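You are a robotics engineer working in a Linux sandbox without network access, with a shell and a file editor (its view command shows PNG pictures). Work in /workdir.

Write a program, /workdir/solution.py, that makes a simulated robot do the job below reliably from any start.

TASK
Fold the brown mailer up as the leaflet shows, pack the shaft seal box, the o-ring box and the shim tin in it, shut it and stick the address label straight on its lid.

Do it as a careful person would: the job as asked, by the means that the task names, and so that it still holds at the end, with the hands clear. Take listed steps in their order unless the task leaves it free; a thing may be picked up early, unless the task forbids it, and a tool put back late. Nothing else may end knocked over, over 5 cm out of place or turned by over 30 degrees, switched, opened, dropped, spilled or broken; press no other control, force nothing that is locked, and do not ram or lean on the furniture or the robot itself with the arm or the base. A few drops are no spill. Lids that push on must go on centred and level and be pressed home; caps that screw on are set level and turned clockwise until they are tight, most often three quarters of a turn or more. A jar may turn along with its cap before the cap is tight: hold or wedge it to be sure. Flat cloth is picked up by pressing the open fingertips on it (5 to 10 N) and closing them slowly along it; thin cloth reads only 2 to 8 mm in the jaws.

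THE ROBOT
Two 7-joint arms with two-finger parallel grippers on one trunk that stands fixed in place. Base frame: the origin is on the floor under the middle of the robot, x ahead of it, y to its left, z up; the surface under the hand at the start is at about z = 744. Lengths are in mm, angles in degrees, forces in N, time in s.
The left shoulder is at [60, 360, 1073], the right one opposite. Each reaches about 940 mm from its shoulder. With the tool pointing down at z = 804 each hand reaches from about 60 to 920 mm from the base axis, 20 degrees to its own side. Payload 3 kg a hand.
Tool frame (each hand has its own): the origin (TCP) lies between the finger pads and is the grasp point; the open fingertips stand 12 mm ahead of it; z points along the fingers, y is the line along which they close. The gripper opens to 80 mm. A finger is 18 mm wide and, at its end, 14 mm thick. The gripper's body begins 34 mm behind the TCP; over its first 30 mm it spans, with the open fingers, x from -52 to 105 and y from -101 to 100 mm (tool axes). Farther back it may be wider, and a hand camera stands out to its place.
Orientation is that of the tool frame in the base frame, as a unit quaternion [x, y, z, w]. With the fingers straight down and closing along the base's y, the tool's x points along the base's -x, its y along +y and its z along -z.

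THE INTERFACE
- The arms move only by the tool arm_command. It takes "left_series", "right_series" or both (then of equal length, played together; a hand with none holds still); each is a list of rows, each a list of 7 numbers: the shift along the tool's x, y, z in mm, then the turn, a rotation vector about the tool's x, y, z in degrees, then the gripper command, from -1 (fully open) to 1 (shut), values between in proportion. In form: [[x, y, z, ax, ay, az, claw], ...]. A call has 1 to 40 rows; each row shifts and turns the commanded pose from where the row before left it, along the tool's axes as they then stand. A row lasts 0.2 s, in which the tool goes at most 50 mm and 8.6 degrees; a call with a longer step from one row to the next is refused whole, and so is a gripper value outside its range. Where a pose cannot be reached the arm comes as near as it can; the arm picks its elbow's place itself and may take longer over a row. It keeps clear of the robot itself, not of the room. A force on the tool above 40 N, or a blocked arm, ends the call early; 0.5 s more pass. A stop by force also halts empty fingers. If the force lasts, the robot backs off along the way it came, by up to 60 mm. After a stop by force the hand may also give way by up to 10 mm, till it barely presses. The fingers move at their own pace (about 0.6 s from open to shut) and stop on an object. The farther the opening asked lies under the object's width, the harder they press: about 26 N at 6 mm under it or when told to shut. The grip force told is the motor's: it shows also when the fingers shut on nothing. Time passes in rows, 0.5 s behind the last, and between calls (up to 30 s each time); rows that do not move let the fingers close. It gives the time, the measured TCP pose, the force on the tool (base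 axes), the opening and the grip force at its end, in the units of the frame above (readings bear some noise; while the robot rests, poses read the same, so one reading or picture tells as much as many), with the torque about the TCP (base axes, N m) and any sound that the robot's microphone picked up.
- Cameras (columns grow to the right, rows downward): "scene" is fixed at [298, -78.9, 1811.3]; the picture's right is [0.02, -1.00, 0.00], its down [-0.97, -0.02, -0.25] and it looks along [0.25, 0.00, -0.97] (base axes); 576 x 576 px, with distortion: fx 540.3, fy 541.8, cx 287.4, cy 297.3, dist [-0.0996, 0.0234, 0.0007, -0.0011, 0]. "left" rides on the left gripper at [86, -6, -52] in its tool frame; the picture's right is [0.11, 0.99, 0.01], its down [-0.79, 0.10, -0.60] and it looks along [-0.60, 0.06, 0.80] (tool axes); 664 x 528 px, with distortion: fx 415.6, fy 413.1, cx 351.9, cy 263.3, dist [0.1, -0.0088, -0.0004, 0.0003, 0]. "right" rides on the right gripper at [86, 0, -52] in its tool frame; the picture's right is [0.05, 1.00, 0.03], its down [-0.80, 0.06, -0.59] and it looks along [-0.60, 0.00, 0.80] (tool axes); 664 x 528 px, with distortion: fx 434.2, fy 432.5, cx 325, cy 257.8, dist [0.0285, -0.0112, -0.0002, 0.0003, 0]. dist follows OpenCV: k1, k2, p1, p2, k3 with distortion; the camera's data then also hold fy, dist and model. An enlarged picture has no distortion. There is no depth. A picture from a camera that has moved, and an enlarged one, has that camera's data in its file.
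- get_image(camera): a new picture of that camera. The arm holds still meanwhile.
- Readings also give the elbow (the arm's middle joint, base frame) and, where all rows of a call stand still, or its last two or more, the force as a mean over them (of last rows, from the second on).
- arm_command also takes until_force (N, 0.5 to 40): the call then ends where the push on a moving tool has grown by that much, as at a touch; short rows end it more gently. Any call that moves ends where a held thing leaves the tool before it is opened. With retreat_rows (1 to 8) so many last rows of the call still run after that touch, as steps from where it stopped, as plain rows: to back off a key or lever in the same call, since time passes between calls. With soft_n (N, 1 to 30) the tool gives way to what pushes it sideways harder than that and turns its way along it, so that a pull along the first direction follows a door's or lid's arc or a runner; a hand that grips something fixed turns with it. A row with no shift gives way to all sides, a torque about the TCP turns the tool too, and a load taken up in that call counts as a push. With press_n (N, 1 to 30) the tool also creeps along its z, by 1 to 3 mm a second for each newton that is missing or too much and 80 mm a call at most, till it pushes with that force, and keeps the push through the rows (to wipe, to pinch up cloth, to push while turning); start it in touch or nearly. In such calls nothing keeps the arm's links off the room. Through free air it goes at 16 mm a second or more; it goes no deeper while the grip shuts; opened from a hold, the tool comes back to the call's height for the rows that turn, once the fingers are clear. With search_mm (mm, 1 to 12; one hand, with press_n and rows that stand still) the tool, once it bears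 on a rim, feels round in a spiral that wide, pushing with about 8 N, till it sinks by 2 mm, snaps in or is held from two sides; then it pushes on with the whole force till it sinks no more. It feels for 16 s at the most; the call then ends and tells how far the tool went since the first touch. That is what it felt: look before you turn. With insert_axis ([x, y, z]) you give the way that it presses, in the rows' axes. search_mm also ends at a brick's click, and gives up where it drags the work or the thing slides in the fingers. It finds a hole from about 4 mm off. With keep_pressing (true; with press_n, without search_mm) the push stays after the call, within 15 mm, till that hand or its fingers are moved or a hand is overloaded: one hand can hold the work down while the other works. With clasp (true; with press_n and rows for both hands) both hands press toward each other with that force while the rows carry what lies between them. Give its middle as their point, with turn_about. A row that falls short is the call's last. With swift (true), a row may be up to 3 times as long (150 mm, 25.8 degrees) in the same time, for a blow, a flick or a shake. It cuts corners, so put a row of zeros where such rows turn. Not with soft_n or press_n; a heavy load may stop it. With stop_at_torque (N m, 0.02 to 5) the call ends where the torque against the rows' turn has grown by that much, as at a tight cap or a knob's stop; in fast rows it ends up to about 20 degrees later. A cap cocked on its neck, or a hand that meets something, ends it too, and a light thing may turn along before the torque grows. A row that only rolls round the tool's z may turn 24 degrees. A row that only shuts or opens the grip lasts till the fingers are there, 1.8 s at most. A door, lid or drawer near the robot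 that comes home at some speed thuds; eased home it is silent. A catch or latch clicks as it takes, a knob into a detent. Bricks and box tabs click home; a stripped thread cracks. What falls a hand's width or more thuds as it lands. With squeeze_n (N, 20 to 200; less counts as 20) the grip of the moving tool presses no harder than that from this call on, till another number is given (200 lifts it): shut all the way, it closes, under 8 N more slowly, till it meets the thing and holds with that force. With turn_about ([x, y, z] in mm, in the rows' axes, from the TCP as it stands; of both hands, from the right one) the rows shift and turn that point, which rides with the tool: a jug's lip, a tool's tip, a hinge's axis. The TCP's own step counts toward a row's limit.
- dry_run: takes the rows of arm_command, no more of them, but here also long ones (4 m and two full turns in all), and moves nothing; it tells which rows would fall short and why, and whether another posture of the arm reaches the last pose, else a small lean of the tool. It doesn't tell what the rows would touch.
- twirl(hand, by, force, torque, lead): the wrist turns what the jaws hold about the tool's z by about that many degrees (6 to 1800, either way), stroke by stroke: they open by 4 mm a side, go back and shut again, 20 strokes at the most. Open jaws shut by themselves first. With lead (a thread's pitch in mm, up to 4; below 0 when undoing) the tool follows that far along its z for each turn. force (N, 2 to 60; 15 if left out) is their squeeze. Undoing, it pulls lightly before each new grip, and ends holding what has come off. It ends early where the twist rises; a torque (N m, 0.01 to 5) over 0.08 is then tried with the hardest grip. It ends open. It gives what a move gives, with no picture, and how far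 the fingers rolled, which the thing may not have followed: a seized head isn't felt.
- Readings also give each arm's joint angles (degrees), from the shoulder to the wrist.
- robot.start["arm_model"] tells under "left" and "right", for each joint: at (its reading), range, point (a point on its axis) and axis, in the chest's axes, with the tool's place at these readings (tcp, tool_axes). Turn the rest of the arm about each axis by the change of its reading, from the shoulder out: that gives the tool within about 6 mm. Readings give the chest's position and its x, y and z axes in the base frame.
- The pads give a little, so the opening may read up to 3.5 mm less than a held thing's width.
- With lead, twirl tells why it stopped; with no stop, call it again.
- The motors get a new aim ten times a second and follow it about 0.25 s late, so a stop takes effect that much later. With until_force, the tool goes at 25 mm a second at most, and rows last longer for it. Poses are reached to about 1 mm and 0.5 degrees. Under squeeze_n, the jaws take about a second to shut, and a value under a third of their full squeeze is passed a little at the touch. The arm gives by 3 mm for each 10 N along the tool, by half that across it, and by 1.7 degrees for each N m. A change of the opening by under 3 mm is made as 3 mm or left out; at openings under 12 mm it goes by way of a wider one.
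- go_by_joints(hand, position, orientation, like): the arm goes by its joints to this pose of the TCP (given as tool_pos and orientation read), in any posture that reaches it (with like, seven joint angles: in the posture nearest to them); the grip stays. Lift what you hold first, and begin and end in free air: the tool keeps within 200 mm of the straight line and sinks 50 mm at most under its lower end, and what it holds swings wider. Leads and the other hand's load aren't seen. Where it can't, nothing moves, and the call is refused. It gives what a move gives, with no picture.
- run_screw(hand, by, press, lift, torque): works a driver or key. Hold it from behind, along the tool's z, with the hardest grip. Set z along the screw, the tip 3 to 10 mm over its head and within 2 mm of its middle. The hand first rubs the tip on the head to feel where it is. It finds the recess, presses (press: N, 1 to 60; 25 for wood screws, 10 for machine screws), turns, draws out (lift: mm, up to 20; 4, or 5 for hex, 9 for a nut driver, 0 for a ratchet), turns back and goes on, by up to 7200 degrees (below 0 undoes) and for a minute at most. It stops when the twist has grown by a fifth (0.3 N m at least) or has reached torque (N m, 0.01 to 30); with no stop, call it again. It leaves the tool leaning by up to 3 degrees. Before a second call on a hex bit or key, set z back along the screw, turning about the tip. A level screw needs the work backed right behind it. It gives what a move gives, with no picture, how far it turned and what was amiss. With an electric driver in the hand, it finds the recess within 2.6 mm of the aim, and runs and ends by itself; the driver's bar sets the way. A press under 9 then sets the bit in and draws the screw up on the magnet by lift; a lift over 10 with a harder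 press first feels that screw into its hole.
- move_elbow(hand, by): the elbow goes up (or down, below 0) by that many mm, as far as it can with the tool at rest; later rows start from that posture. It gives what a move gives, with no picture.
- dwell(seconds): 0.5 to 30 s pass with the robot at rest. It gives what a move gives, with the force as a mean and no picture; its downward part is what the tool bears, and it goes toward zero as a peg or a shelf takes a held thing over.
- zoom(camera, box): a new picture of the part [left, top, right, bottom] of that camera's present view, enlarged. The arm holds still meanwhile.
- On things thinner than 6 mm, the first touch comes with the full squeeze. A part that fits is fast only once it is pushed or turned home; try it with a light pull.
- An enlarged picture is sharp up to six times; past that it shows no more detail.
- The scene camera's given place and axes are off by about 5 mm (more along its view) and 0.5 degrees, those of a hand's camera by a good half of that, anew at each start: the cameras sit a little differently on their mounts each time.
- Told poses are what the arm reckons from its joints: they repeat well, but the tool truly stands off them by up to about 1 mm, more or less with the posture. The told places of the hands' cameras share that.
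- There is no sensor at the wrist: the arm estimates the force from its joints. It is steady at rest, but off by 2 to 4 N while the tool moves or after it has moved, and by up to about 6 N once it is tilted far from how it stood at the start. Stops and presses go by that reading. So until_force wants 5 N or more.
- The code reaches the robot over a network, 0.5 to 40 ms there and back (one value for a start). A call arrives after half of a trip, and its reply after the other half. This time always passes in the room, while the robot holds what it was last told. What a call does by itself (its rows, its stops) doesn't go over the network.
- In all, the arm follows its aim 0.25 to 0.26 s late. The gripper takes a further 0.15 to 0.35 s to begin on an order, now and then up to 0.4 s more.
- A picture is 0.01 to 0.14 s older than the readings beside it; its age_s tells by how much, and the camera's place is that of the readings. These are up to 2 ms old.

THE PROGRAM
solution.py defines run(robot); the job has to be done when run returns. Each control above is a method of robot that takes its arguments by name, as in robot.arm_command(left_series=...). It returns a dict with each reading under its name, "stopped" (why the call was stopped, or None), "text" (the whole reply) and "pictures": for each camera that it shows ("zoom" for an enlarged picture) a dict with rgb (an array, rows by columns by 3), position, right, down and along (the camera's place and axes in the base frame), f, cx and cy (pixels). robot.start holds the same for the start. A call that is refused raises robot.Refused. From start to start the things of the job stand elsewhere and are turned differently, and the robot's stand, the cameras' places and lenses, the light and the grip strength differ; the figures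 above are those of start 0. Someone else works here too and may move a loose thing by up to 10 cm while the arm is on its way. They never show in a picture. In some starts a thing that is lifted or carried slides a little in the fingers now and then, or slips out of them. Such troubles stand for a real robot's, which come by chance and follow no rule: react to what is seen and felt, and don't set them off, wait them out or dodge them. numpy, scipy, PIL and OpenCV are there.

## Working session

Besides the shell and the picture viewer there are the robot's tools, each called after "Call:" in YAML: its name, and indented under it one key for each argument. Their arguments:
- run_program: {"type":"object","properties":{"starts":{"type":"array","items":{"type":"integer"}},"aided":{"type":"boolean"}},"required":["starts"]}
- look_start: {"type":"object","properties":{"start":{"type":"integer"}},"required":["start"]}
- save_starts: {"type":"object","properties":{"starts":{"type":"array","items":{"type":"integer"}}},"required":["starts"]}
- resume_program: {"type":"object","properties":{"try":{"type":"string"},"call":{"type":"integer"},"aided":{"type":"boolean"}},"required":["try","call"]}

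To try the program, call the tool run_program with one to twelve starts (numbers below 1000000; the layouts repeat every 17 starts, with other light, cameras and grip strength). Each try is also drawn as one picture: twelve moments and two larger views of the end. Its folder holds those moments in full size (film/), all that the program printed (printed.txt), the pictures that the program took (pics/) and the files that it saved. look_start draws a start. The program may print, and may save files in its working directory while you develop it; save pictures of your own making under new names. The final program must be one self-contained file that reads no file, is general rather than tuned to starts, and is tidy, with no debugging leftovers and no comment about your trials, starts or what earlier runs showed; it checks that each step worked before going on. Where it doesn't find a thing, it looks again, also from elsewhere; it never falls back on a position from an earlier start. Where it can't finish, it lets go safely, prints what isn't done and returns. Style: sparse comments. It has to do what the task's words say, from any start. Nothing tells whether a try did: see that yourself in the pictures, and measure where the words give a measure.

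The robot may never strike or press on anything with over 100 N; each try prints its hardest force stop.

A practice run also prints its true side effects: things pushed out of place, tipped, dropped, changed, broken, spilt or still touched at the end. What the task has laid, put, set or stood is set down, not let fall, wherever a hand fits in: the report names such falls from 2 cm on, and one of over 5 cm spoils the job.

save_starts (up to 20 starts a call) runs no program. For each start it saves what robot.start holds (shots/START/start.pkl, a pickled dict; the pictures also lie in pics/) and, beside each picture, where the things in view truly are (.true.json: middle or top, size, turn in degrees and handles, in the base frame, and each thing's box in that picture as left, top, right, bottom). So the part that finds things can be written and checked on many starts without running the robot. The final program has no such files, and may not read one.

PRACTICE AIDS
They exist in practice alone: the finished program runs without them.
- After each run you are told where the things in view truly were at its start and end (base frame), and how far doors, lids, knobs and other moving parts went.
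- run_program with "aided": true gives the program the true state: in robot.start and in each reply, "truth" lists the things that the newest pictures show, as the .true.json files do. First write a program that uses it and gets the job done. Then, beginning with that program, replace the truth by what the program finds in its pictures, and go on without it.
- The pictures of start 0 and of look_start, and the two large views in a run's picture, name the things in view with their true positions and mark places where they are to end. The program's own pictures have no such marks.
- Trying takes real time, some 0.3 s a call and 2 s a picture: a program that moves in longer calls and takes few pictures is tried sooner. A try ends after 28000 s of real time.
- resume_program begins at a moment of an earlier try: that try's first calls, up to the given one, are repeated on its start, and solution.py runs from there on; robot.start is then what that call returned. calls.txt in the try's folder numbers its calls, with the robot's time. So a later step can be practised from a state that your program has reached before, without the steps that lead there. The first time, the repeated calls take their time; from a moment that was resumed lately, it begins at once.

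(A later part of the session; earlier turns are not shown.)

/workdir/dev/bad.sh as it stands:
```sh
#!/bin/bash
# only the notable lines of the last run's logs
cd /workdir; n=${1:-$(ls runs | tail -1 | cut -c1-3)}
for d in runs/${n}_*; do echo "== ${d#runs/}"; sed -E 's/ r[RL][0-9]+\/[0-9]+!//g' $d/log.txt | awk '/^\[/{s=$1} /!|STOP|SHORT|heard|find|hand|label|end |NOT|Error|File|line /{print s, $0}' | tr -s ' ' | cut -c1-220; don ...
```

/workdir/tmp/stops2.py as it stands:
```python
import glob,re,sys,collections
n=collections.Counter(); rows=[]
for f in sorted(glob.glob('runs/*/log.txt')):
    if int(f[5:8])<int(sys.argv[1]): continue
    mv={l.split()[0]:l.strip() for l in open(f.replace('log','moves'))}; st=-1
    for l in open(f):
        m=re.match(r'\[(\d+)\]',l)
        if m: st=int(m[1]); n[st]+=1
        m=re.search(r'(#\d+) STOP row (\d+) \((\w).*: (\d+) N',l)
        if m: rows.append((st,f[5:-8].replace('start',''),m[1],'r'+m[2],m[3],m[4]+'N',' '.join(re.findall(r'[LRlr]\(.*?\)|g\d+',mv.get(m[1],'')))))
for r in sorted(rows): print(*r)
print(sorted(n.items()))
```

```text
truly, parts that move: brown mailer right lid wing turns from 90 (shut) to 0 (open) degrees: 0 at the start, 0 to 153.3 on the way, 90.4 at the end; brown mailer right back ear turns from 90 (shut) to 0 (open) degrees: 0 at the start, -31.8 to 149.2 on the way, 89.5 at the end; brown mailer left inner wall turns from 90 (shut) to 0 (open) degrees: 0 at the start, 0 to 109.3 on the way, 94.5 at the end; brown mailer left wall top turns from 90 (shut) to 0 (open) degrees: 0 at the start, -0.2 to 98.5 on the way, 84.9 at the end; brown mailer lid turns from 90 (shut) to 0 (open) degrees: -0 at the start, -115.7 to 91.5 on the way, 91.3 at the end; brown mailer tuck flap turns from 90 (shut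) to 0 (open) degrees: -0 at the start, -0.6 to 132.9 on the way, 88.3 at the end; brown mailer right inner wall turns from 90 (shut) to 0 (open) degrees: 0 at the start, 0 to 111.5 on the way, 99.6 at the end; brown mailer right wall top turns from 90 (shut) to 0 (open) degrees: 0 at the start, 0 to 93.6 on the way, 79.6 at the end

start 829991: the program ran to its end; ended at 908 s after 612 calls; force stops 0; side effects: none; picture: runs/119_start829991/film.png
truly, at the start (base frame, mm): brown mailer middle [491.0, -153.0, 746.0], turned -80.0 degrees; shaft seal box middle [556.0, 132.0, 754.0], turned -136.0 degrees; brown mailer inside top [495.0, -152.0, 747.0], turned -80.0 degrees; o-ring box middle [678.0, 228.0, 753.0], turned -42.0 degrees; shim tin middle [584.0, 208.0, 752.0], turned -35.0 degrees; address label middle [621.0, -365.0, 819.0], turned -129.0 degrees; brown mailer right outer wall middle [513.0, -276.0, 746.0], turned to -0.0 degrees (shut 90.0, open 0.0); brown mailer right back ear middle [599.0, -251.0, 746.0], turned to 0.0 degrees (shut 90.0, open 0.0); brown mailer right wall top middle [519.0, -310.0, 746.0], turned to 0.0 degrees (shut 90.0, open 0.0); brown mailer back wall middle [580.0, -136.0, 746.0], turned to -0.0 degrees (shut 90.0, open 0.0); brown mailer right inner wall middle [525.0, -344.0, 746.0], turned to 0.0 degrees (shut 90.0, open 0.0); label feeder middle [653.0, -391.0, 782.0], turned -129.0 degrees; brown mailer right front ear middle [424.0, -283.0, 746.0], turned to -0.0 degrees (shut 90.0, open 0.0); brown mailer right lid wing middle [687.0, -224.0, 746.0], turned to 0.0 degrees (shut 90.0, open 0.0); brown mailer front wall middle [402.0, -169.0, 746.0], turned to 0.0 degrees (shut 90.0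, open 0.0); brown mailer lid middle [667.0, -121.0, 746.0], turned to -0.0 degrees (shut 90.0, open 0.0)
truly, at the end (base frame, mm): brown mailer middle [525.0, 42.0, 746.0], turned -105.0 degrees; address label middle [520.0, 22.0, 808.0], turned -105.0 degrees; brown mailer left wall top middle [549.0, 129.0, 809.0], turned to 84.8 degrees (shut 90.0, open 0.0); brown mailer right wall top middle [501.0, -45.0, 809.0], turned to 79.0 degrees (shut 90.0, open 0.0); brown mailer left front ear middle [517.0, 138.0, 776.0], turned to 89.5 degrees (shut 90.0, open 0.0); brown mailer left outer wall middle [550.0, 132.0, 777.0], turned to 89.6 degrees (shut 90.0, open 0.0); label feeder middle [653.0, -391.0, 782.0], turned -129.0 degrees; brown mailer left lid wing middle [547.0, 121.0, 783.0], turned to 89.1 degrees (shut 90.0, open 0.0); brown mailer left inner wall middle [548.0, 125.0, 778.0], turned to 94.5 degrees (shut 90.0, open 0.0); brown mailer right outer wall middle [500.0, -48.0, 777.0], turned to 89.7 degrees (shut 90.0, open 0.0); brown mailer right lid wing middle [504.0, -38.0, 783.0], turned to 89.1 degrees (shut 90.0, open 0.0); brown mailer right inner wall middle [502.0, -42.0, 779.0], turned to 100.3 degrees (shut 90.0, open 0.0); brown mailer lid middle [525.0, 42.0, 806.0], turned to 91.1 degrees (shut 90.0, open 0.0); brown mailer front wall middle [468.0, 57.0, 777.0], turned to 89.2 degrees (shut 90.0, open 0.0); brown mailer tuck flap middle [470.0, 57.0, 776.0], turned to 88.5 degrees (shut 90.0, open 0.0); brown mailer back wall middle [581.0, 27.0, 777.0], turned to 91.2 degrees (shut 90.0, open 0.0)
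truly, parts that move: brown mailer right outer wall turns from 90 (shut) to 0 (open) degrees: -0 at the start, -0.1 to 90.4 on the way, 89.7 at the end; brown mailer right back ear turns from 90 (shut) to 0 (open) degrees: 0 at the start, -31 to 149.3 on the way, 89.5 at the end; brown mailer right wall top turns from 90 (shut) to 0 (open) degrees: 0 at the start, 0 to 91 on the way, 79 at the end; brown mailer back wall turns from 90 (shut) to 0 (open) degrees: -0 at the start, -0 to 149 on the way, 91.2 at the end; brown mailer right inner wall turns from 90 (shut) to 0 (open) degrees: 0 at the start, 0 to 109.7 on the way, 100.3 at the end; brown mailer right front ear turns from 90 (shut) to 0 (open) degrees: -0 at the start, -0 to 150.3 on the way, 89.5 at the end; brown mailer right lid wing turns from 90 (shut) to 0 (open) degrees: 0 at the start, 0 to 148.7 on the way, 89.1 at the end; brown mailer front wall turns from 90 (shut) to 0 (open) degrees: 0 at the start, 0 to 127.9 on the way, 89.2 at the end

start 829995: the program ran to its end; ended at 993 s after 635 calls; force stops 0; side effects: none; picture: runs/119_start829995/film.png
truly, at the start (base frame, mm): brown mailer middle [380.0, -17.0, 735.0], turned -104.0 degrees; shaft seal box middle [433.0, 347.0, 743.0], turned 133.0 degrees; brown mailer inside top [384.0, -18.0, 737.0], turned -104.0 degrees; o-ring box middle [620.0, 299.0, 742.0], turned 139.0 degrees; shim tin middle [624.0, 193.0, 743.0], turned 170.0 degrees; address label middle [526.0, -319.0, 809.0], turned -120.0 degrees; mailer leaflet middle [840.0, -123.0, 866.0], turned -86.0 degrees; brown mailer tuck flap middle [637.0, -81.0, 735.0], turned to -0.0 degrees (shut 90.0, open 0.0); brown mailer lid middle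 [554.0, -60.0, 735.0], turned to -0.0 degrees (shut 90.0, open 0.0); brown mailer right lid wing middle [529.0, -163.0, 735.0], turned to 0.0 degrees (shut 90.0, open 0.0); brown mailer left lid wing middle [580.0, 42.0, 735.0], turned to 0.0 degrees (shut 90.0, open 0.0); label feeder middle [562.0, -340.0, 771.0], turned -120.0 degrees; brown mailer back wall middle [468.0, -39.0, 735.0], turned to -0.0 degrees (shut 90.0, open 0.0); brown mailer right back ear middle [438.0, -151.0, 735.0], turned to 0.0 degrees (shut 90.0, open 0.0); brown mailer left back ear middle [494.0, 74.0, 735.0], turned to 0.0 degrees (shut 90.0, open 0.0); brown mailer right outer wall middle [350.0, -138.0, 735.0], turned to -0.0 degrees (shut 90.0, open 0.0)
truly, at the end (base frame, mm): brown mailer middle [492.0, -50.0, 735.0], turned -106.0 degrees; address label middle [486.0, -68.0, 798.0], turned -106.0 degrees; label feeder middle [561.0, -340.0, 771.0], turned -120.0 degrees; brown mailer left wall top middle [516.0, 37.0, 799.0], turned to 83.8 degrees (shut 90.0, open 0.0); brown mailer right wall top middle [468.0, -136.0, 799.0], turned to 83.9 degrees (shut 90.0, open 0.0); brown mailer left outer wall middle [517.0, 41.0, 767.0], turned to 89.6 degrees (shut 90.0, open 0.0); brown mailer left lid wing middle [514.0, 30.0, 773.0], turned to 89.1 degrees (shut 90.0, open 0.0); brown mailer left inner wall middle [515.0, 34.0, 768.0], turned to 95.5 degrees (shut 90.0, open 0.0); brown mailer right outer wall middle [467.0, -140.0, 767.0], turned to 89.6 degrees (shut 90.0, open 0.0); brown mailer right lid wing middle [471.0, -128.0, 773.0], turned to 91.5 degrees (shut 90.0, open 0.0); brown mailer right inner wall middle [469.0, -133.0, 768.0], turned to 95.4 degrees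 (shut 90.0, open 0.0); brown mailer lid middle [492.0, -50.0, 796.0], turned to 91.1 degrees (shut 90.0, open 0.0); brown mailer front wall middle [435.0, -34.0, 766.0], turned to 89.2 degrees (shut 90.0, open 0.0); brown mailer tuck flap middle [437.0, -34.0, 766.0], turned to 88.5 degrees (shut 90.0, open 0.0); brown mailer back wall middle [548.0, -65.0, 767.0], turned to 91.2 degrees (shut 90.0, open 0.0)
truly, parts that move: brown mailer tuck flap turns from 90 (shut) to 0 (open) degrees: -0 at the start, -1.3 to 138.7 on the way, 88.5 at the end; brown mailer lid turns from 90 (shut) to 0 (open) degrees: -0 at the start, -117.3 to 91.5 on the way, 91.1 at the end; brown mailer right lid wing turns from 90 (shut) to 0 (open) degrees: 0 at the start, 0 to 155.2 on the way, 91.5 at the end; brown mailer left lid wing turns from 90 (shut) to 0 (open) degrees: 0 at the start, -0.5 to 153.7 on the way, 89.1 at the end; brown mailer back wall turns from 90 (shut) to 0 (open) degrees: -0 at the start, -0 to 149.5 on the way, 91.2 at the end; brown mailer right back ear turns from 90 (shut) to 0 (open) degrees: 0 at the start, -33.3 to 151 on the way, 89.5 at the end; brown mailer left back ear turns from 90 (shut) to 0 (open) degrees: 0 at the start, -15.2 to 154.9 on the way, 89.5 at the end; brown mailer right outer wall turns from 90 (shut) to 0 (open) degrees: -0 at the start, -0.7 to 90.4 on the way, 89.6 at the end

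start 829996: the program ran to its end; ended at 1005 s after 653 calls; force stops 1, the hardest at 45 N; side effects: none; picture: runs/119_start829996/film.png
truly, at the start (base frame, mm): brown mailer middle [452.0, -5.0, 744.0], turned -112.0 degrees; shaft seal box middle [406.0, 226.0, 751.0], turned -11.0 degrees; brown mailer inside top [456.0, -6.0, 745.0], turned -112.0 degrees; o-ring box middle [679.0, 152.0, 751.0], turned -105.0 degrees; shim tin middle [357.0, 166.0, 751.0], turned 19.0 degrees; address label middle [581.0, -270.0, 817.0], turned -96.0 degrees; label feeder middle [621.0, -275.0, 780.0], turned -96.0 degrees; brown mailer right lid wing middle [579.0, -170.0, 744.0], turned to 0.0 degrees (shut 90.0, open 0.0); brown mailer right back ear middle [491.0, -146.0, 744.0], turned to 0.0 degrees (shut 90.0, open 0.0); brown mailer lid middle [618.0, -73.0, 744.0], turned to -0.0 degrees (shut 90.0, open 0.0); brown mailer back wall middle [536.0, -39.0, 744.0], turned to -0.0 degrees (shut 90.0, open 0.0); brown mailer left inner wall middle [526.0, 175.0, 744.0], turned to 0.0 degrees (shut 90.0, open 0.0); brown mailer tuck flap middle [697.0, -105.0, 744.0], turned to -0.0 degrees (shut 90.0, open 0.0); brown mailer right outer wall middle [405.0, -120.0, 744.0], turned to -0.0 degrees (shut 90.0, open 0.0); brown mailer right wall top middle [392.0, -153.0, 744.0], turned to 0.0 degrees (shut 90.0, open 0.0); brown mailer right inner wall middle [379.0, -184.0, 744.0], turned to 0.0 degrees (shut 90.0, open 0.0)
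truly, at the end (base frame, mm): brown mailer middle [523.0, 11.0, 744.0], turned -106.0 degrees; address label middle [517.0, -8.0, 806.0], turned -106.0 degrees; label feeder middle [621.0, -275.0, 780.0], turned -96.0 degrees; brown mailer left wall top middle [549.0, 98.0, 807.0], turned to 86.5 degrees (shut 90.0, open 0.0); brown mailer right wall top middle [498.0, -75.0, 807.0], turned to 80.6 degrees (shut 90.0, open 0.0); brown mailer left front ear middle [517.0, 107.0, 774.0], turned to 89.5 degrees (shut 90.0, open 0.0); brown mailer left outer wall middle [549.0, 101.0, 776.0], turned to 89.6 degrees (shut 90.0, open 0.0); brown mailer left lid wing middle [547.0, 90.0, 781.0], turned to 90.4 degrees (shut 90.0, open 0.0); brown mailer left inner wall middle [547.0, 94.0, 776.0], turned to 92.8 degrees (shut 90.0, open 0.0); brown mailer right outer wall middle [497.0, -78.0, 776.0], turned to 89.6 degrees (shut 90.0, open 0.0); brown mailer right lid wing middle [501.0, -68.0, 781.0], turned to 89.6 degrees (shut 90.0, open 0.0); brown mailer right inner wall middle [499.0, -72.0, 777.0], turned to 98.6 degrees (shut 90.0, open 0.0); brown mailer lid middle [524.0, 11.0, 804.0], turned to 91.3 degrees (shut 90.0, open 0.0); brown mailer front wall middle [466.0, 28.0, 775.0], turned to 89.4 degrees (shut 90.0, open 0.0); brown mailer tuck flap middle [469.0, 27.0, 774.0], turned to 88.3 degrees (shut 90.0, open 0.0); brown mailer back wall middle [580.0, -5.0, 775.0], turned to 91.0 degrees (shut 90.0, open 0.0)
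truly, parts that move: brown mailer right lid wing turns from 90 (shut) to 0 (open) degrees: 0 at the start, 0 to 152.1 on the way, 89.6 at the end; brown mailer right back ear turns from 90 (shut) to 0 (open) degrees: 0 at the start, -30.1 to 151 on the way, 89.5 at the end; brown mailer lid turns from 90 (shut) to 0 (open) degrees: -0 at the start, -115.9 to 91.5 on the way, 91.3 at the end; brown mailer back wall turns from 90 (shut) to 0 (open) degrees: -0 at the start, -0 to 148.7 on the way, 91 at the end; brown mailer left inner wall turns from 90 (shut) to 0 (open) degrees: 0 at the start, 0 to 109.6 on the way, 92.8 at the end; brown mailer tuck flap turns from 90 (shut) to 0 (open) degrees: -0 at the start, -0.5 to 133.3 on the way, 88.3 at the end; brown mailer right outer wall turns from 90 (shut) to 0 (open) degrees: -0 at the start, -0 to 90.4 on the way, 89.6 at the end; brown mailer right wall top turns from 90 (shut) to 0 (open) degrees: 0 at the start, -0.1 to 97.5 on the way, 80.6 at the end

start 829997: the program ran to its end; ended at 987 s after 659 calls; force stops 0; side effects: none; picture: runs/119_start829997/film.png
truly, at the start (base frame, mm): brown mailer middle [525.0, -54.0, 751.0], turned -77.0 degrees; shaft seal box middle [713.0, 213.0, 759.0], turned -62.0 degrees; brown mailer inside top [529.0, -53.0, 753.0], turned -77.0 degrees; o-ring box middle [592.0, 296.0, 758.0], turned 131.0 degrees; shim tin middle [374.0, 262.0, 758.0], turned -72.0 degrees; address label middle [678.0, -276.0, 825.0], turned -94.0 degrees; brown mailer right front ear middle [465.0, -187.0, 751.0], turned to -0.0 degrees (shut 90.0, open 0.0); brown mailer right outer wall middle [554.0, -175.0, 751.0], turned to -0.0 degrees (shut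 90.0, open 0.0); brown mailer right wall top middle [562.0, -209.0, 751.0], turned to 0.0 degrees (shut 90.0, open 0.0); brown mailer right inner wall middle [570.0, -243.0, 751.0], turned to 0.0 degrees (shut 90.0, open 0.0); brown mailer front wall middle [437.0, -74.0, 751.0], turned to 0.0 degrees (shut 90.0, open 0.0); brown mailer right back ear middle [639.0, -146.0, 751.0], turned to 0.0 degrees (shut 90.0, open 0.0); brown mailer left inner wall middle [481.0, 135.0, 751.0], turned to 0.0 degrees (shut 90.0, open 0.0); brown mailer back wall middle [614.0, -33.0, 751.0], turned to -0.0 degrees (shut 90.0, open 0.0); label feeder middle [718.0, -278.0, 787.0], turned -94.0 degrees; brown mailer left wall top middle [489.0, 102.0, 751.0], turned to 0.0 degrees (shut 90.0, open 0.0)
truly, at the end (base frame, mm): brown mailer middle [523.0, 40.0, 751.0], turned -107.0 degrees; address label middle [518.0, 23.0, 814.0], turned -107.0 degrees; brown mailer left wall top middle [549.0, 127.0, 815.0], turned to 81.6 degrees (shut 90.0, open 0.0); brown mailer right wall top middle [497.0, -46.0, 815.0], turned to 80.4 degrees (shut 90.0, open 0.0); brown mailer left front ear middle [517.0, 136.0, 782.0], turned to 89.5 degrees (shut 90.0, open 0.0); brown mailer left outer wall middle [550.0, 130.0, 783.0], turned to 89.6 degrees (shut 90.0, open 0.0); brown mailer left lid wing middle [547.0, 119.0, 788.0], turned to 89.1 degrees (shut 90.0, open 0.0); brown mailer left inner wall middle [548.0, 123.0, 784.0], turned to 97.7 degrees (shut 90.0, open 0.0); brown mailer right outer wall middle [496.0, -49.0, 783.0], turned to 89.6 degrees (shut 90.0, open 0.0); label feeder middle [718.0, -278.0, 787.0], turned -94.0 degrees; brown mailer right lid wing middle [500.0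, -39.0, 788.0], turned to 89.1 degrees (shut 90.0, open 0.0); brown mailer right inner wall middle [498.0, -43.0, 784.0], turned to 98.9 degrees (shut 90.0, open 0.0); brown mailer lid middle [523.0, 40.0, 812.0], turned to 91.1 degrees (shut 90.0, open 0.0); brown mailer front wall middle [466.0, 57.0, 782.0], turned to 89.2 degrees (shut 90.0, open 0.0); brown mailer tuck flap middle [469.0, 56.0, 781.0], turned to 88.5 degrees (shut 90.0, open 0.0); brown mailer back wall middle [579.0, 23.0, 783.0], turned to 91.2 degrees (shut 90.0, open 0.0)
truly, parts that move: brown mailer right front ear turns from 90 (shut) to 0 (open) degrees: -0 at the start, -0 to 154.5 on the way, 89.5 at the end; brown mailer right outer wall turns from 90 (shut) to 0 (open) degrees: -0 at the start, -0 to 90.4 on the way, 89.6 at the end; brown mailer right wall top turns from 90 (shut) to 0 (open) degrees: 0 at the start, -0.1 to 97.2 on the way, 80.4 at the end; brown mailer right inner wall turns from 90 (shut) to 0 (open) degrees: 0 at the start, 0 to 110.1 on the way, 98.9 at the end; brown mailer front wall turns from 90 (shut) to 0 (open) degrees: 0 at the start, 0 to 127.7 on the way, 89.2 at the end; brown mailer right back ear turns from 90 (shut) to 0 (open) degrees: 0 at the start, -42.7 to 148 on the way, 89.5 at the end; brown mailer left inner wall turns from 90 (shut) to 0 (open) degrees: 0 at the start, 0 to 109.6 on the way, 97.7 at the end; brown mailer back wall turns from 90 (shut) to 0 (open) degrees: -0 at the start, -0.1 to 151.9 on the way, 91.2 at the end

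start 830001: the program ran to its end; ended at 970 s after 634 calls; force stops 1, the hardest at 40 N; side effects: none; picture: runs/119_start830001/film.png
truly, at the start (base frame, mm): brown mailer middle [544.0, -34.0, 748.0], turned -107.0 degrees; shaft seal box middle [747.0, 170.0, 756.0], turned 139.0 degrees; brown mailer inside top [548.0, -35.0, 750.0], turned -107.0 degrees; o-ring box middle [519.0, 348.0, 756.0], turned 135.0 degrees; shim tin middle [700.0, 289.0, 756.0], turned 71.0 degrees; address label middle [570.0, -322.0, 822.0], turned -106.0 degrees; brown mailer right back ear middle [595.0, -171.0, 748.0], turned to 0.0 degrees (shut 90.0, open 0.0); brown mailer right lid wing middle [685.0, -188.0, 748.0], turned to 0.0 degrees (shut 90.0, open 0.0); brown mailer back wall middle [631.0, -61.0, 748.0], turned to -0.0 degrees (shut 90.0, open 0.0); label feeder middle [609.0, -333.0, 784.0], turned -106.0 degrees; brown mailer right outer wall middle [507.0, -153.0, 748.0], turned to -0.0 degrees (shut 90.0, open 0.0); brown mailer lid middle [716.0, -87.0, 748.0], turned to -0.0 degrees (shut 90.0, open 0.0); brown mailer right wall top middle [497.0, -186.0, 748.0], turned to 0.0 degrees (shut 90.0, open 0.0); brown mailer right inner wall middle [486.0, -219.0, 748.0], turned to 0.0 degrees (shut 90.0, open 0.0); brown mailer left inner wall middle [602.0, 152.0, 748.0], turned to 0.0 degrees (shut 90.0, open 0.0); brown mailer tuck flap middle [797.0, -113.0, 748.0], turned to -0.0 degrees (shut 90.0, open 0.0)
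truly, at the end (base frame, mm): brown mailer middle [527.0, 10.0, 748.0], turned -106.0 degrees; address label middle [522.0, -9.0, 811.0], turned -106.0 degrees; label feeder middle [609.0, -333.0, 784.0], turned -106.0 degrees; brown mailer left wall top middle [552.0, 96.0, 812.0], turned to 80.6 degrees (shut 90.0, open 0.0); brown mailer right wall top middle [503.0, -77.0, 812.0], turned to 87.1 degrees (shut 90.0, open 0.0); brown mailer left front ear middle [520.0, 105.0, 779.0], turned to 89.5 degrees (shut 90.0, open 0.0); brown mailer left outer wall middle [553.0, 100.0, 780.0], turned to 89.6 degrees (shut 90.0, open 0.0); brown mailer left lid wing middle [551.0, 89.0, 786.0], turned to 89.1 degrees (shut 90.0, open 0.0); brown mailer left inner wall middle [551.0, 93.0, 781.0], turned to 98.7 degrees (shut 90.0, open 0.0); brown mailer right outer wall middle [502.0, -80.0, 780.0], turned to 89.6 degrees (shut 90.0, open 0.0); brown mailer right lid wing middle [505.0, -70.0, 786.0], turned to 89.1 degrees (shut 90.0, open 0.0); brown mailer right inner wall middle [504.0, -73.0, 781.0], turned to 92.3 degrees (shut 90.0, open 0.0); brown mailer lid middle [528.0, 10.0, 809.0], turned to 91.3 degrees (shut 90.0, open 0.0); brown mailer front wall middle [470.0, 26.0, 780.0], turned to 89.4 degrees (shut 90.0, open 0.0); brown mailer tuck flap middle [473.0, 25.0, 779.0], turned to 88.3 degrees (shut 90.0, open 0.0); brown mailer back wall middle [584.0, -6.0, 780.0], turned to 91.0 degrees (shut 90.0, open 0.0)
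truly, parts that move: brown mailer right back ear turns from 90 (shut) to 0 (open) degrees: 0 at the start, -39.3 to 148.8 on the way, 89.5 at the end; brown mailer right lid wing turns from 90 (shut) to 0 (open) degrees: 0 at the start, 0 to 151.9 on the way, 89.1 at the end; brown mailer back wall turns from 90 (shut) to 0 (open) degrees: -0 at the start, -0 to 151 on the way, 91 at the end; brown mailer right outer wall turns from 90 (shut) to 0 (open) degrees: -0 at the start, -0.3 to 90.4 on the way, 89.6 at the end; brown mailer lid turns from 90 (shut) to 0 (open) degrees: -0 at the start, -117.1 to 91.5 on the way, 91.3 at the end; brown mailer right wall top turns from 90 (shut) to 0 (open) degrees: 0 at the start, 0 to 97.4 on the way, 87.1 at the end; brown mailer right inner wall turns from 90 (shut) to 0 (open) degrees: 0 at the start, 0 to 110.2 on the way, 92.3 at the end; brown mailer left inner wall turns from 90 (shut) to 0 (open) degrees: 0 at the start, 0 to 110.1 on the way, 98.7 at the end

start 830002: the program ran to its end; ended at 935 s after 607 calls; force stops 0; side effects: none; picture: runs/119_start830002/film.png
truly, at the start (base frame, mm): brown mailer middle [562.0, -6.0, 743.0], turned -120.0 degrees; shaft seal box middle [830.0, 296.0, 750.0], turned 180.0 degrees; brown mailer inside top [566.0, -8.0, 744.0], turned -120.0 degrees; o-ring box middle [757.0, 395.0, 750.0], turned -178.0 degrees; shim tin middle [783.0, 175.0, 749.0], turned -115.0 degrees; address label middle [566.0, -310.0, 816.0], turned -92.0 degrees; label feeder middle [606.0, -312.0, 779.0], turned -92.0 degrees; brown mailer right lid wing middle [664.0, -188.0, 743.0], turned to 0.0 degrees (shut 90.0, open 0.0); brown mailer right back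 ear middle [580.0, -151.0, 743.0], turned to 0.0 degrees (shut 90.0, open 0.0); brown mailer back wall middle [640.0, -52.0, 743.0], turned to -0.0 degrees (shut 90.0, open 0.0); brown mailer lid middle [717.0, -97.0, 743.0], turned to -0.0 degrees (shut 90.0, open 0.0); brown mailer right outer wall middle [499.0, -114.0, 743.0], turned to -0.0 degrees (shut 90.0, open 0.0); brown mailer right wall top middle [481.0, -144.0, 743.0], turned to 0.0 degrees (shut 90.0, open 0.0); brown mailer right inner wall middle [464.0, -173.0, 743.0], turned to 0.0 degrees (shut 90.0, open 0.0); brown mailer tuck flap middle [790.0, -140.0, 743.0], turned to -0.0 degrees (shut 90.0, open 0.0); brown mailer left front ear middle [544.0, 139.0, 743.0], turned to -0.0 degrees (shut 90.0, open 0.0)
truly, at the end (base frame, mm): brown mailer middle [524.0, 10.0, 743.0], turned -106.0 degrees; address label middle [518.0, -8.0, 805.0], turned -106.0 degrees; label feeder middle [606.0, -312.0, 779.0], turned -92.0 degrees; brown mailer left wall top middle [548.0, 97.0, 806.0], turned to 82.0 degrees (shut 90.0, open 0.0); brown mailer right wall top middle [499.0, -77.0, 806.0], turned to 85.3 degrees (shut 90.0, open 0.0); brown mailer left outer wall middle [549.0, 100.0, 775.0], turned to 89.6 degrees (shut 90.0, open 0.0); brown mailer left lid wing middle [546.0, 89.0, 780.0], turned to 89.7 degrees (shut 90.0, open 0.0); brown mailer left inner wall middle [547.0, 93.0, 776.0], turned to 97.3 degrees (shut 90.0, open 0.0); brown mailer right outer wall middle [499.0, -80.0, 775.0], turned to 89.6 degrees (shut 90.0, open 0.0); brown mailer right lid wing middle [503.0, -69.0, 780.0], turned to 91.9 degrees (shut 90.0, open 0.0); brown mailer right inner wall middle [500.0, -74.0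, 775.0], turned to 94.1 degrees (shut 90.0, open 0.0); brown mailer lid middle [524.0, 10.0, 803.0], turned to 91.3 degrees (shut 90.0, open 0.0); brown mailer front wall middle [466.0, 26.0, 774.0], turned to 89.4 degrees (shut 90.0, open 0.0); brown mailer tuck flap middle [469.0, 25.0, 773.0], turned to 88.3 degrees (shut 90.0, open 0.0); brown mailer back wall middle [580.0, -6.0, 774.0], turned to 91.0 degrees (shut 90.0, open 0.0)
truly, parts that move: brown mailer right lid wing turns from 90 (shut) to 0 (open) degrees: 0 at the start, 0 to 155.7 on the way, 91.9 at the end; brown mailer right back ear turns from 90 (shut) to 0 (open) degrees: 0 at the start, -34.1 to 151.4 on the way, 89.5 at the end; brown mailer back wall turns from 90 (shut) to 0 (open) degrees: -0 at the start, -0.1 to 149.7 on the way, 91 at the end; brown mailer lid turns from 90 (shut) to 0 (open) degrees: -0 at the start, -116.8 to 91.5 on the way, 91.3 at the end; brown mailer right outer wall turns from 90 (shut) to 0 (open) degrees: -0 at the start, -0.1 to 90.4 on the way, 89.6 at the end; brown mailer right wall top turns from 90 (shut) to 0 (open) degrees: 0 at the start, 0 to 98.8 on the way, 85.3 at the end; brown mailer right inner wall turns from 90 (shut) to 0 (open) degrees: 0 at the start, 0 to 99.7 on the way, 94.1 at the end; brown mailer tuck flap turns from 90 (shut) to 0 (open) degrees: -0 at the start, -0.3 to 133.3 on the way, 88.3 at the end

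start 830003: the program ran to its end; ended at 987 s after 653 calls; force stops 0; side effects: none; picture: runs/119_start830003/film.png
truly, at the start (base frame, mm): brown mailer middle [430.0, -71.0, 734.0], turned -106.0 degrees; shaft seal box middle [740.0, 35.0, 741.0], turned 50.0 degrees; brown mailer inside top [434.0, -72.0, 735.0], turned -106.0 degrees; o-ring box middle [686.0, 101.0, 741.0], turned -1.0 degrees; shim tin middle [547.0, 313.0, 741.0], turned -61.0 degrees; address label middle [523.0, -415.0, 807.0], turned -83.0 degrees; brown mailer left inner wall middle [483.0, 116.0, 734.0], turned to 0.0 degrees (shut 90.0, open 0.0); brown mailer left wall top middle [473.0, 83.0, 734.0], turned to 0.0 degrees (shut 90.0, open 0.0); brown mailer left outer wall middle [464.0, 50.0, 734.0], turned to -0.0 degrees (shut 90.0, open 0.0); label feeder middle [563.0, -410.0, 770.0], turned -83.0 degrees; brown mailer left back ear middle [547.0, 17.0, 734.0], turned to 0.0 degrees (shut 90.0, open 0.0); brown mailer right lid wing middle [575.0, -221.0, 734.0], turned to 0.0 degrees (shut 90.0, open 0.0); brown mailer right back ear middle [485.0, -207.0, 734.0], turned to 0.0 degrees (shut 90.0, open 0.0); brown mailer left front ear middle [376.0, 65.0, 734.0], turned to -0.0 degrees (shut 90.0, open 0.0); brown mailer left lid wing middle [632.0, -18.0, 734.0], turned to 0.0 degrees (shut 90.0, open 0.0); brown mailer lid middle [603.0, -119.0, 734.0], turned to -0.0 degrees (shut 90.0, open 0.0)
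truly, at the end (base frame, mm): brown mailer middle [494.0, 43.0, 734.0], turned -121.0 degrees; address label middle [483.0, 28.0, 796.0], turned -122.0 degrees; brown mailer left wall top middle [540.0, 120.0, 797.0], turned to 85.0 degrees (shut 90.0, open 0.0); label feeder middle [563.0, -410.0, 770.0], turned -83.0 degrees; brown mailer left lid wing middle [537.0, 113.0, 771.0], turned to 89.5 degrees (shut 90.0, open 0.0); brown mailer left outer wall middle [542.0, 123.0, 766.0], turned to 89.6 degrees (shut 90.0, open 0.0); brown mailer right wall top middle [447.0, -34.0, 797.0], turned to 81.7 degrees (shut 90.0, open 0.0); brown mailer left inner wall middle [538.0, 117.0, 766.0], turned to 94.3 degrees (shut 90.0, open 0.0); brown mailer lid middle [494.0, 43.0, 794.0], turned to 91.2 degrees (shut 90.0, open 0.0); brown mailer right outer wall middle [445.0, -37.0, 766.0], turned to 89.6 degrees (shut 90.0, open 0.0); brown mailer front wall middle [443.0, 74.0, 765.0], turned to 89.3 degrees (shut 90.0, open 0.0); brown mailer right lid wing middle [452.0, -28.0, 771.0], turned to 89.1 degrees (shut 90.0, open 0.0); brown mailer tuck flap middle [445.0, 72.0, 764.0], turned to 88.3 degrees (shut 90.0, open 0.0); brown mailer right inner wall middle [449.0, -31.0, 767.0], turned to 97.6 degrees (shut 90.0, open 0.0); brown mailer back wall middle [544.0, 13.0, 765.0], turned to 91.1 degrees (shut 90.0, open 0.0)
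truly, parts that move: brown mailer left inner wall turns from 90 (shut) to 0 (open) degrees: 0 at the start, 0 to 109.9 on the way, 94.3 at the end; brown mailer left wall top turns from 90 (shut) to 0 (open) degrees: 0 at the start, -0.2 to 99.1 on the way, 85 at the end; brown mailer left outer wall turns from 90 (shut) to 0 (open) degrees: -0 at the start, -0.1 to 90.4 on the way, 89.6 at the end; brown mailer left back ear turns from 90 (shut) to 0 (open) degrees: 0 at the start, -38.4 to 155.9 on the way, 89.5 at the end; brown mailer right lid wing turns from 90 (shut) to 0 (open) degrees: 0 at the start, 0 to 149.6 on the way, 89.1 at the end; brown mailer right back ear turns from 90 (shut) to 0 (open) degrees: 0 at the start, -38.4 to 147.8 on the way, 89.5 at the end; brown mailer left front ear turns from 90 (shut) to 0 (open) degrees: -0 at the start, -0 to 152.1 on the way, 89.5 at the end; brown mailer left lid wing turns from 90 (shut) to 0 (open) degrees: 0 at the start, -0.4 to 157.2 on the way, 89.5 at the end
```

```bash
cd /workdir && ls && python3 tmp/stops2.py 119; dev/bad.sh 119 | head -60
```

```text
__pycache__
dev
log.txt
moves.txt
pics
runs
shots
solution.py
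src
start0
tmp
1 119_829996 #97 r16 r 45N L(-160,80,-1) g0 R(160,-81,-1) g0
4 119_830001 #344 r8 l 40N L(-91,-19,21) g10 r(55,-59,36) g3
[(0, 10), (1, 10), (2, 10), (3, 10), (4, 10), (5, 10), (6, 10), (7, 10), (8, 10), (9, 10), (10, 10), (11, 10), (12, 10), (13, 10)]
== 119_start829991
[12] #565 in hand [ -0.4 2.8 0.1 -0.4 -42.6] 0.98 87 1 0
[13] label [ 21. 0.1 -179.8] [20.6 0.3 0. ]
[13] end #612 t908 cpu 64 real 1636
== 119_start829994
[1] #60 STOP row 8 (left hand): the held thing left the tool
[1] #62 !! the shim tin slipped out clear_for make_room
[1] #92 STOP row 7 (left hand): the held thing left the tool
[1] #94 !! the o-ring box slipped out clear_for make_room
[1] #104 find o-ring box 0 
[12] #726 in hand [ 1.4 -0.2 0.1 -0.3 -43.2] 0.92 85 -1 0
[13] label [ 19.7 -1. -179.9] [19.9 -0.9 -1. ]
[13] end #774 t1165 cpu 84 real 1964
== 119_start829995
[0] #49 find shaft seal box 0.5526315789473685 err (3,4,0,15) size (-0,-0,-0)
[0] #49 find o-ring box 0.6410256410256411 err (4,4,1,5) size (-2,3,-0)
[4] #331 look 0.91,0.91 B89/90 L-12/-14 T4 feL72/84! beL84/86
[4] #342 look 0.92 ERR[ 0.1 -1.8 -0.1] t0 feL72/86! sL47/48
[12] #583 in hand [ 0. 1.5 0.3 -0.4 -43. ] 0.83 86 -1 0
[13] label [ 17.5 -1.3 -179.8] [19. -0.8 0. ]
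[13] end #635 t993 cpu 67 real 1770
== 119_start829996
[1] #97 STOP row 16 (right hand): 45 N 
[12] #605 in hand [ -0.2 0.9 0. 0.4 -44. ] 0.85 86 -1 0
[13] label [ 20.3 -0.3 179.8] [19.9 -0.5 0. ]
[13] end #653 t1006 cpu 65 real 1812
== 119_start829997
[12] #610 in hand [ -0.1 1.3 0.1 -0.3 -43.6] 0.87 86 1 0
[13] label [ 18.6 -0.7 -179.7] [17.7 0.2 0. ]
[13] end #659 t988 cpu 65 real 1756
== 119_start829999
[3] #275 STOP row 3 (right hand): the held thing left the tool
[3] #278 STOP row 1 (right hand): the held thing left the tool
[12] #590 in hand [ 0.6 1.2 0.2 0.1 -43.1] 0.94 86 -1 0
[12] #593 look 0.76 L87/91!
[13] label [ 19. -1.8 -179.8] [18.9 -1.1 0. ]
[13] end #640 t988 cpu 61 real 1805
== 119_start830000
[0] #53 find o-ring box 1.0 err (0,-2,0,0) size (-3,-3,1)
[2] #157 find o-ring box 1.0 err (-1,-0,0,0) size (-3,-2,1)
[9] #512 find o-ring box 1.0 err (-0,1,0,0) size (-3,-1,1)
[12] #618 in hand [ -1.6 1.5 0.2 -0.6 -43. ] 0.97 87 1 0
[13] label [ 20. 0.5 -179.8] [20.6 0.7 0. ]
[13] end #668 t1000 cpu 70 real 1830
== 119_start830001
[4] #344 STOP row 8 (left hand): 40 N 
[12] #586 in hand [ 2.4 -1.2 0.2 -0.5 -43.4] 0.86 86 -1 0
[13] label [ 17.6 0.5 -179.7] [19.6 0.4 0. ]
[13] end #634 t970 cpu 64 real 1734
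== 119_start830002
[0] #43 find o-ring box 1.0 err (1,-1,-0,0) size (-4,-3,-1)
[12] #557 in hand [ 1.7 -0.1 -0.1 0.1 -44.3] 0.87 86 -1 0
[13] label [ 19.2 -1.8 -179.8] [19. -0.8 0. ]
[13] end #607 t936 cpu 59 real 1741
== 119_start830003
[0] #44 find o-ring box 1.0 err (0,-3,-0,-1) size (-2,-2,-1)
[0] #44 find shim tin 1.0 err (1,-3,-0,-0) size (3,-1,-0)
[4] #277 !! the shim tin is not gripped take clear_for make_room
[4] #339 look 0.92,0.92 B89/90 L-13/-14 T5 feL76/85! beL84
[4] #353 look 0.95 feL76/86! sL48
```

```bash
cd /workdir && wc -l src/* && cat dev/build.py
```

```text
  211 src/a_geom.py
  296 src/b_arms.py
  247 src/c_vision.py
  361 src/d_scripts.py
  521 src/e_bench.py
  399 src/f_job.py
 2035 total
import sys,glob,base64,pickle
# build.py final | LAST [try step]
src=''.join(open(f).read() for f in sorted(glob.glob('/workdir/src/*.py')))
if sys.argv[1]!='final':
    st=None
    if len(sys.argv)>2:
        if sys.argv[3][0]=='@': raw=pickle.dumps([s for s in pickle.load(open(f'/workdir/runs/{sys.argv[2]}/looks.pkl','rb'))['ik'] if s['n']==int(sys.argv[3][1:])][0])
        else: raw=open(glob.glob(f'/workdir/runs/{sys.argv[2]}/state_{sys.argv[3]}.pkl')[0],'rb').read()
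        st=base64.b64encode(raw); print('resume at call',pickle.loads(raw)['n'])
    src+=f'\nLAST={sys.argv[1]}\nSTATE={st!r}\n'+open('/workdir/dev/hook.py').read()
if len(sys.argv)>4: src+=open(sys.argv[4]).read()
compile(src,'solution.py','exec'); open('/workdir/solution.py','w').write(src)
```

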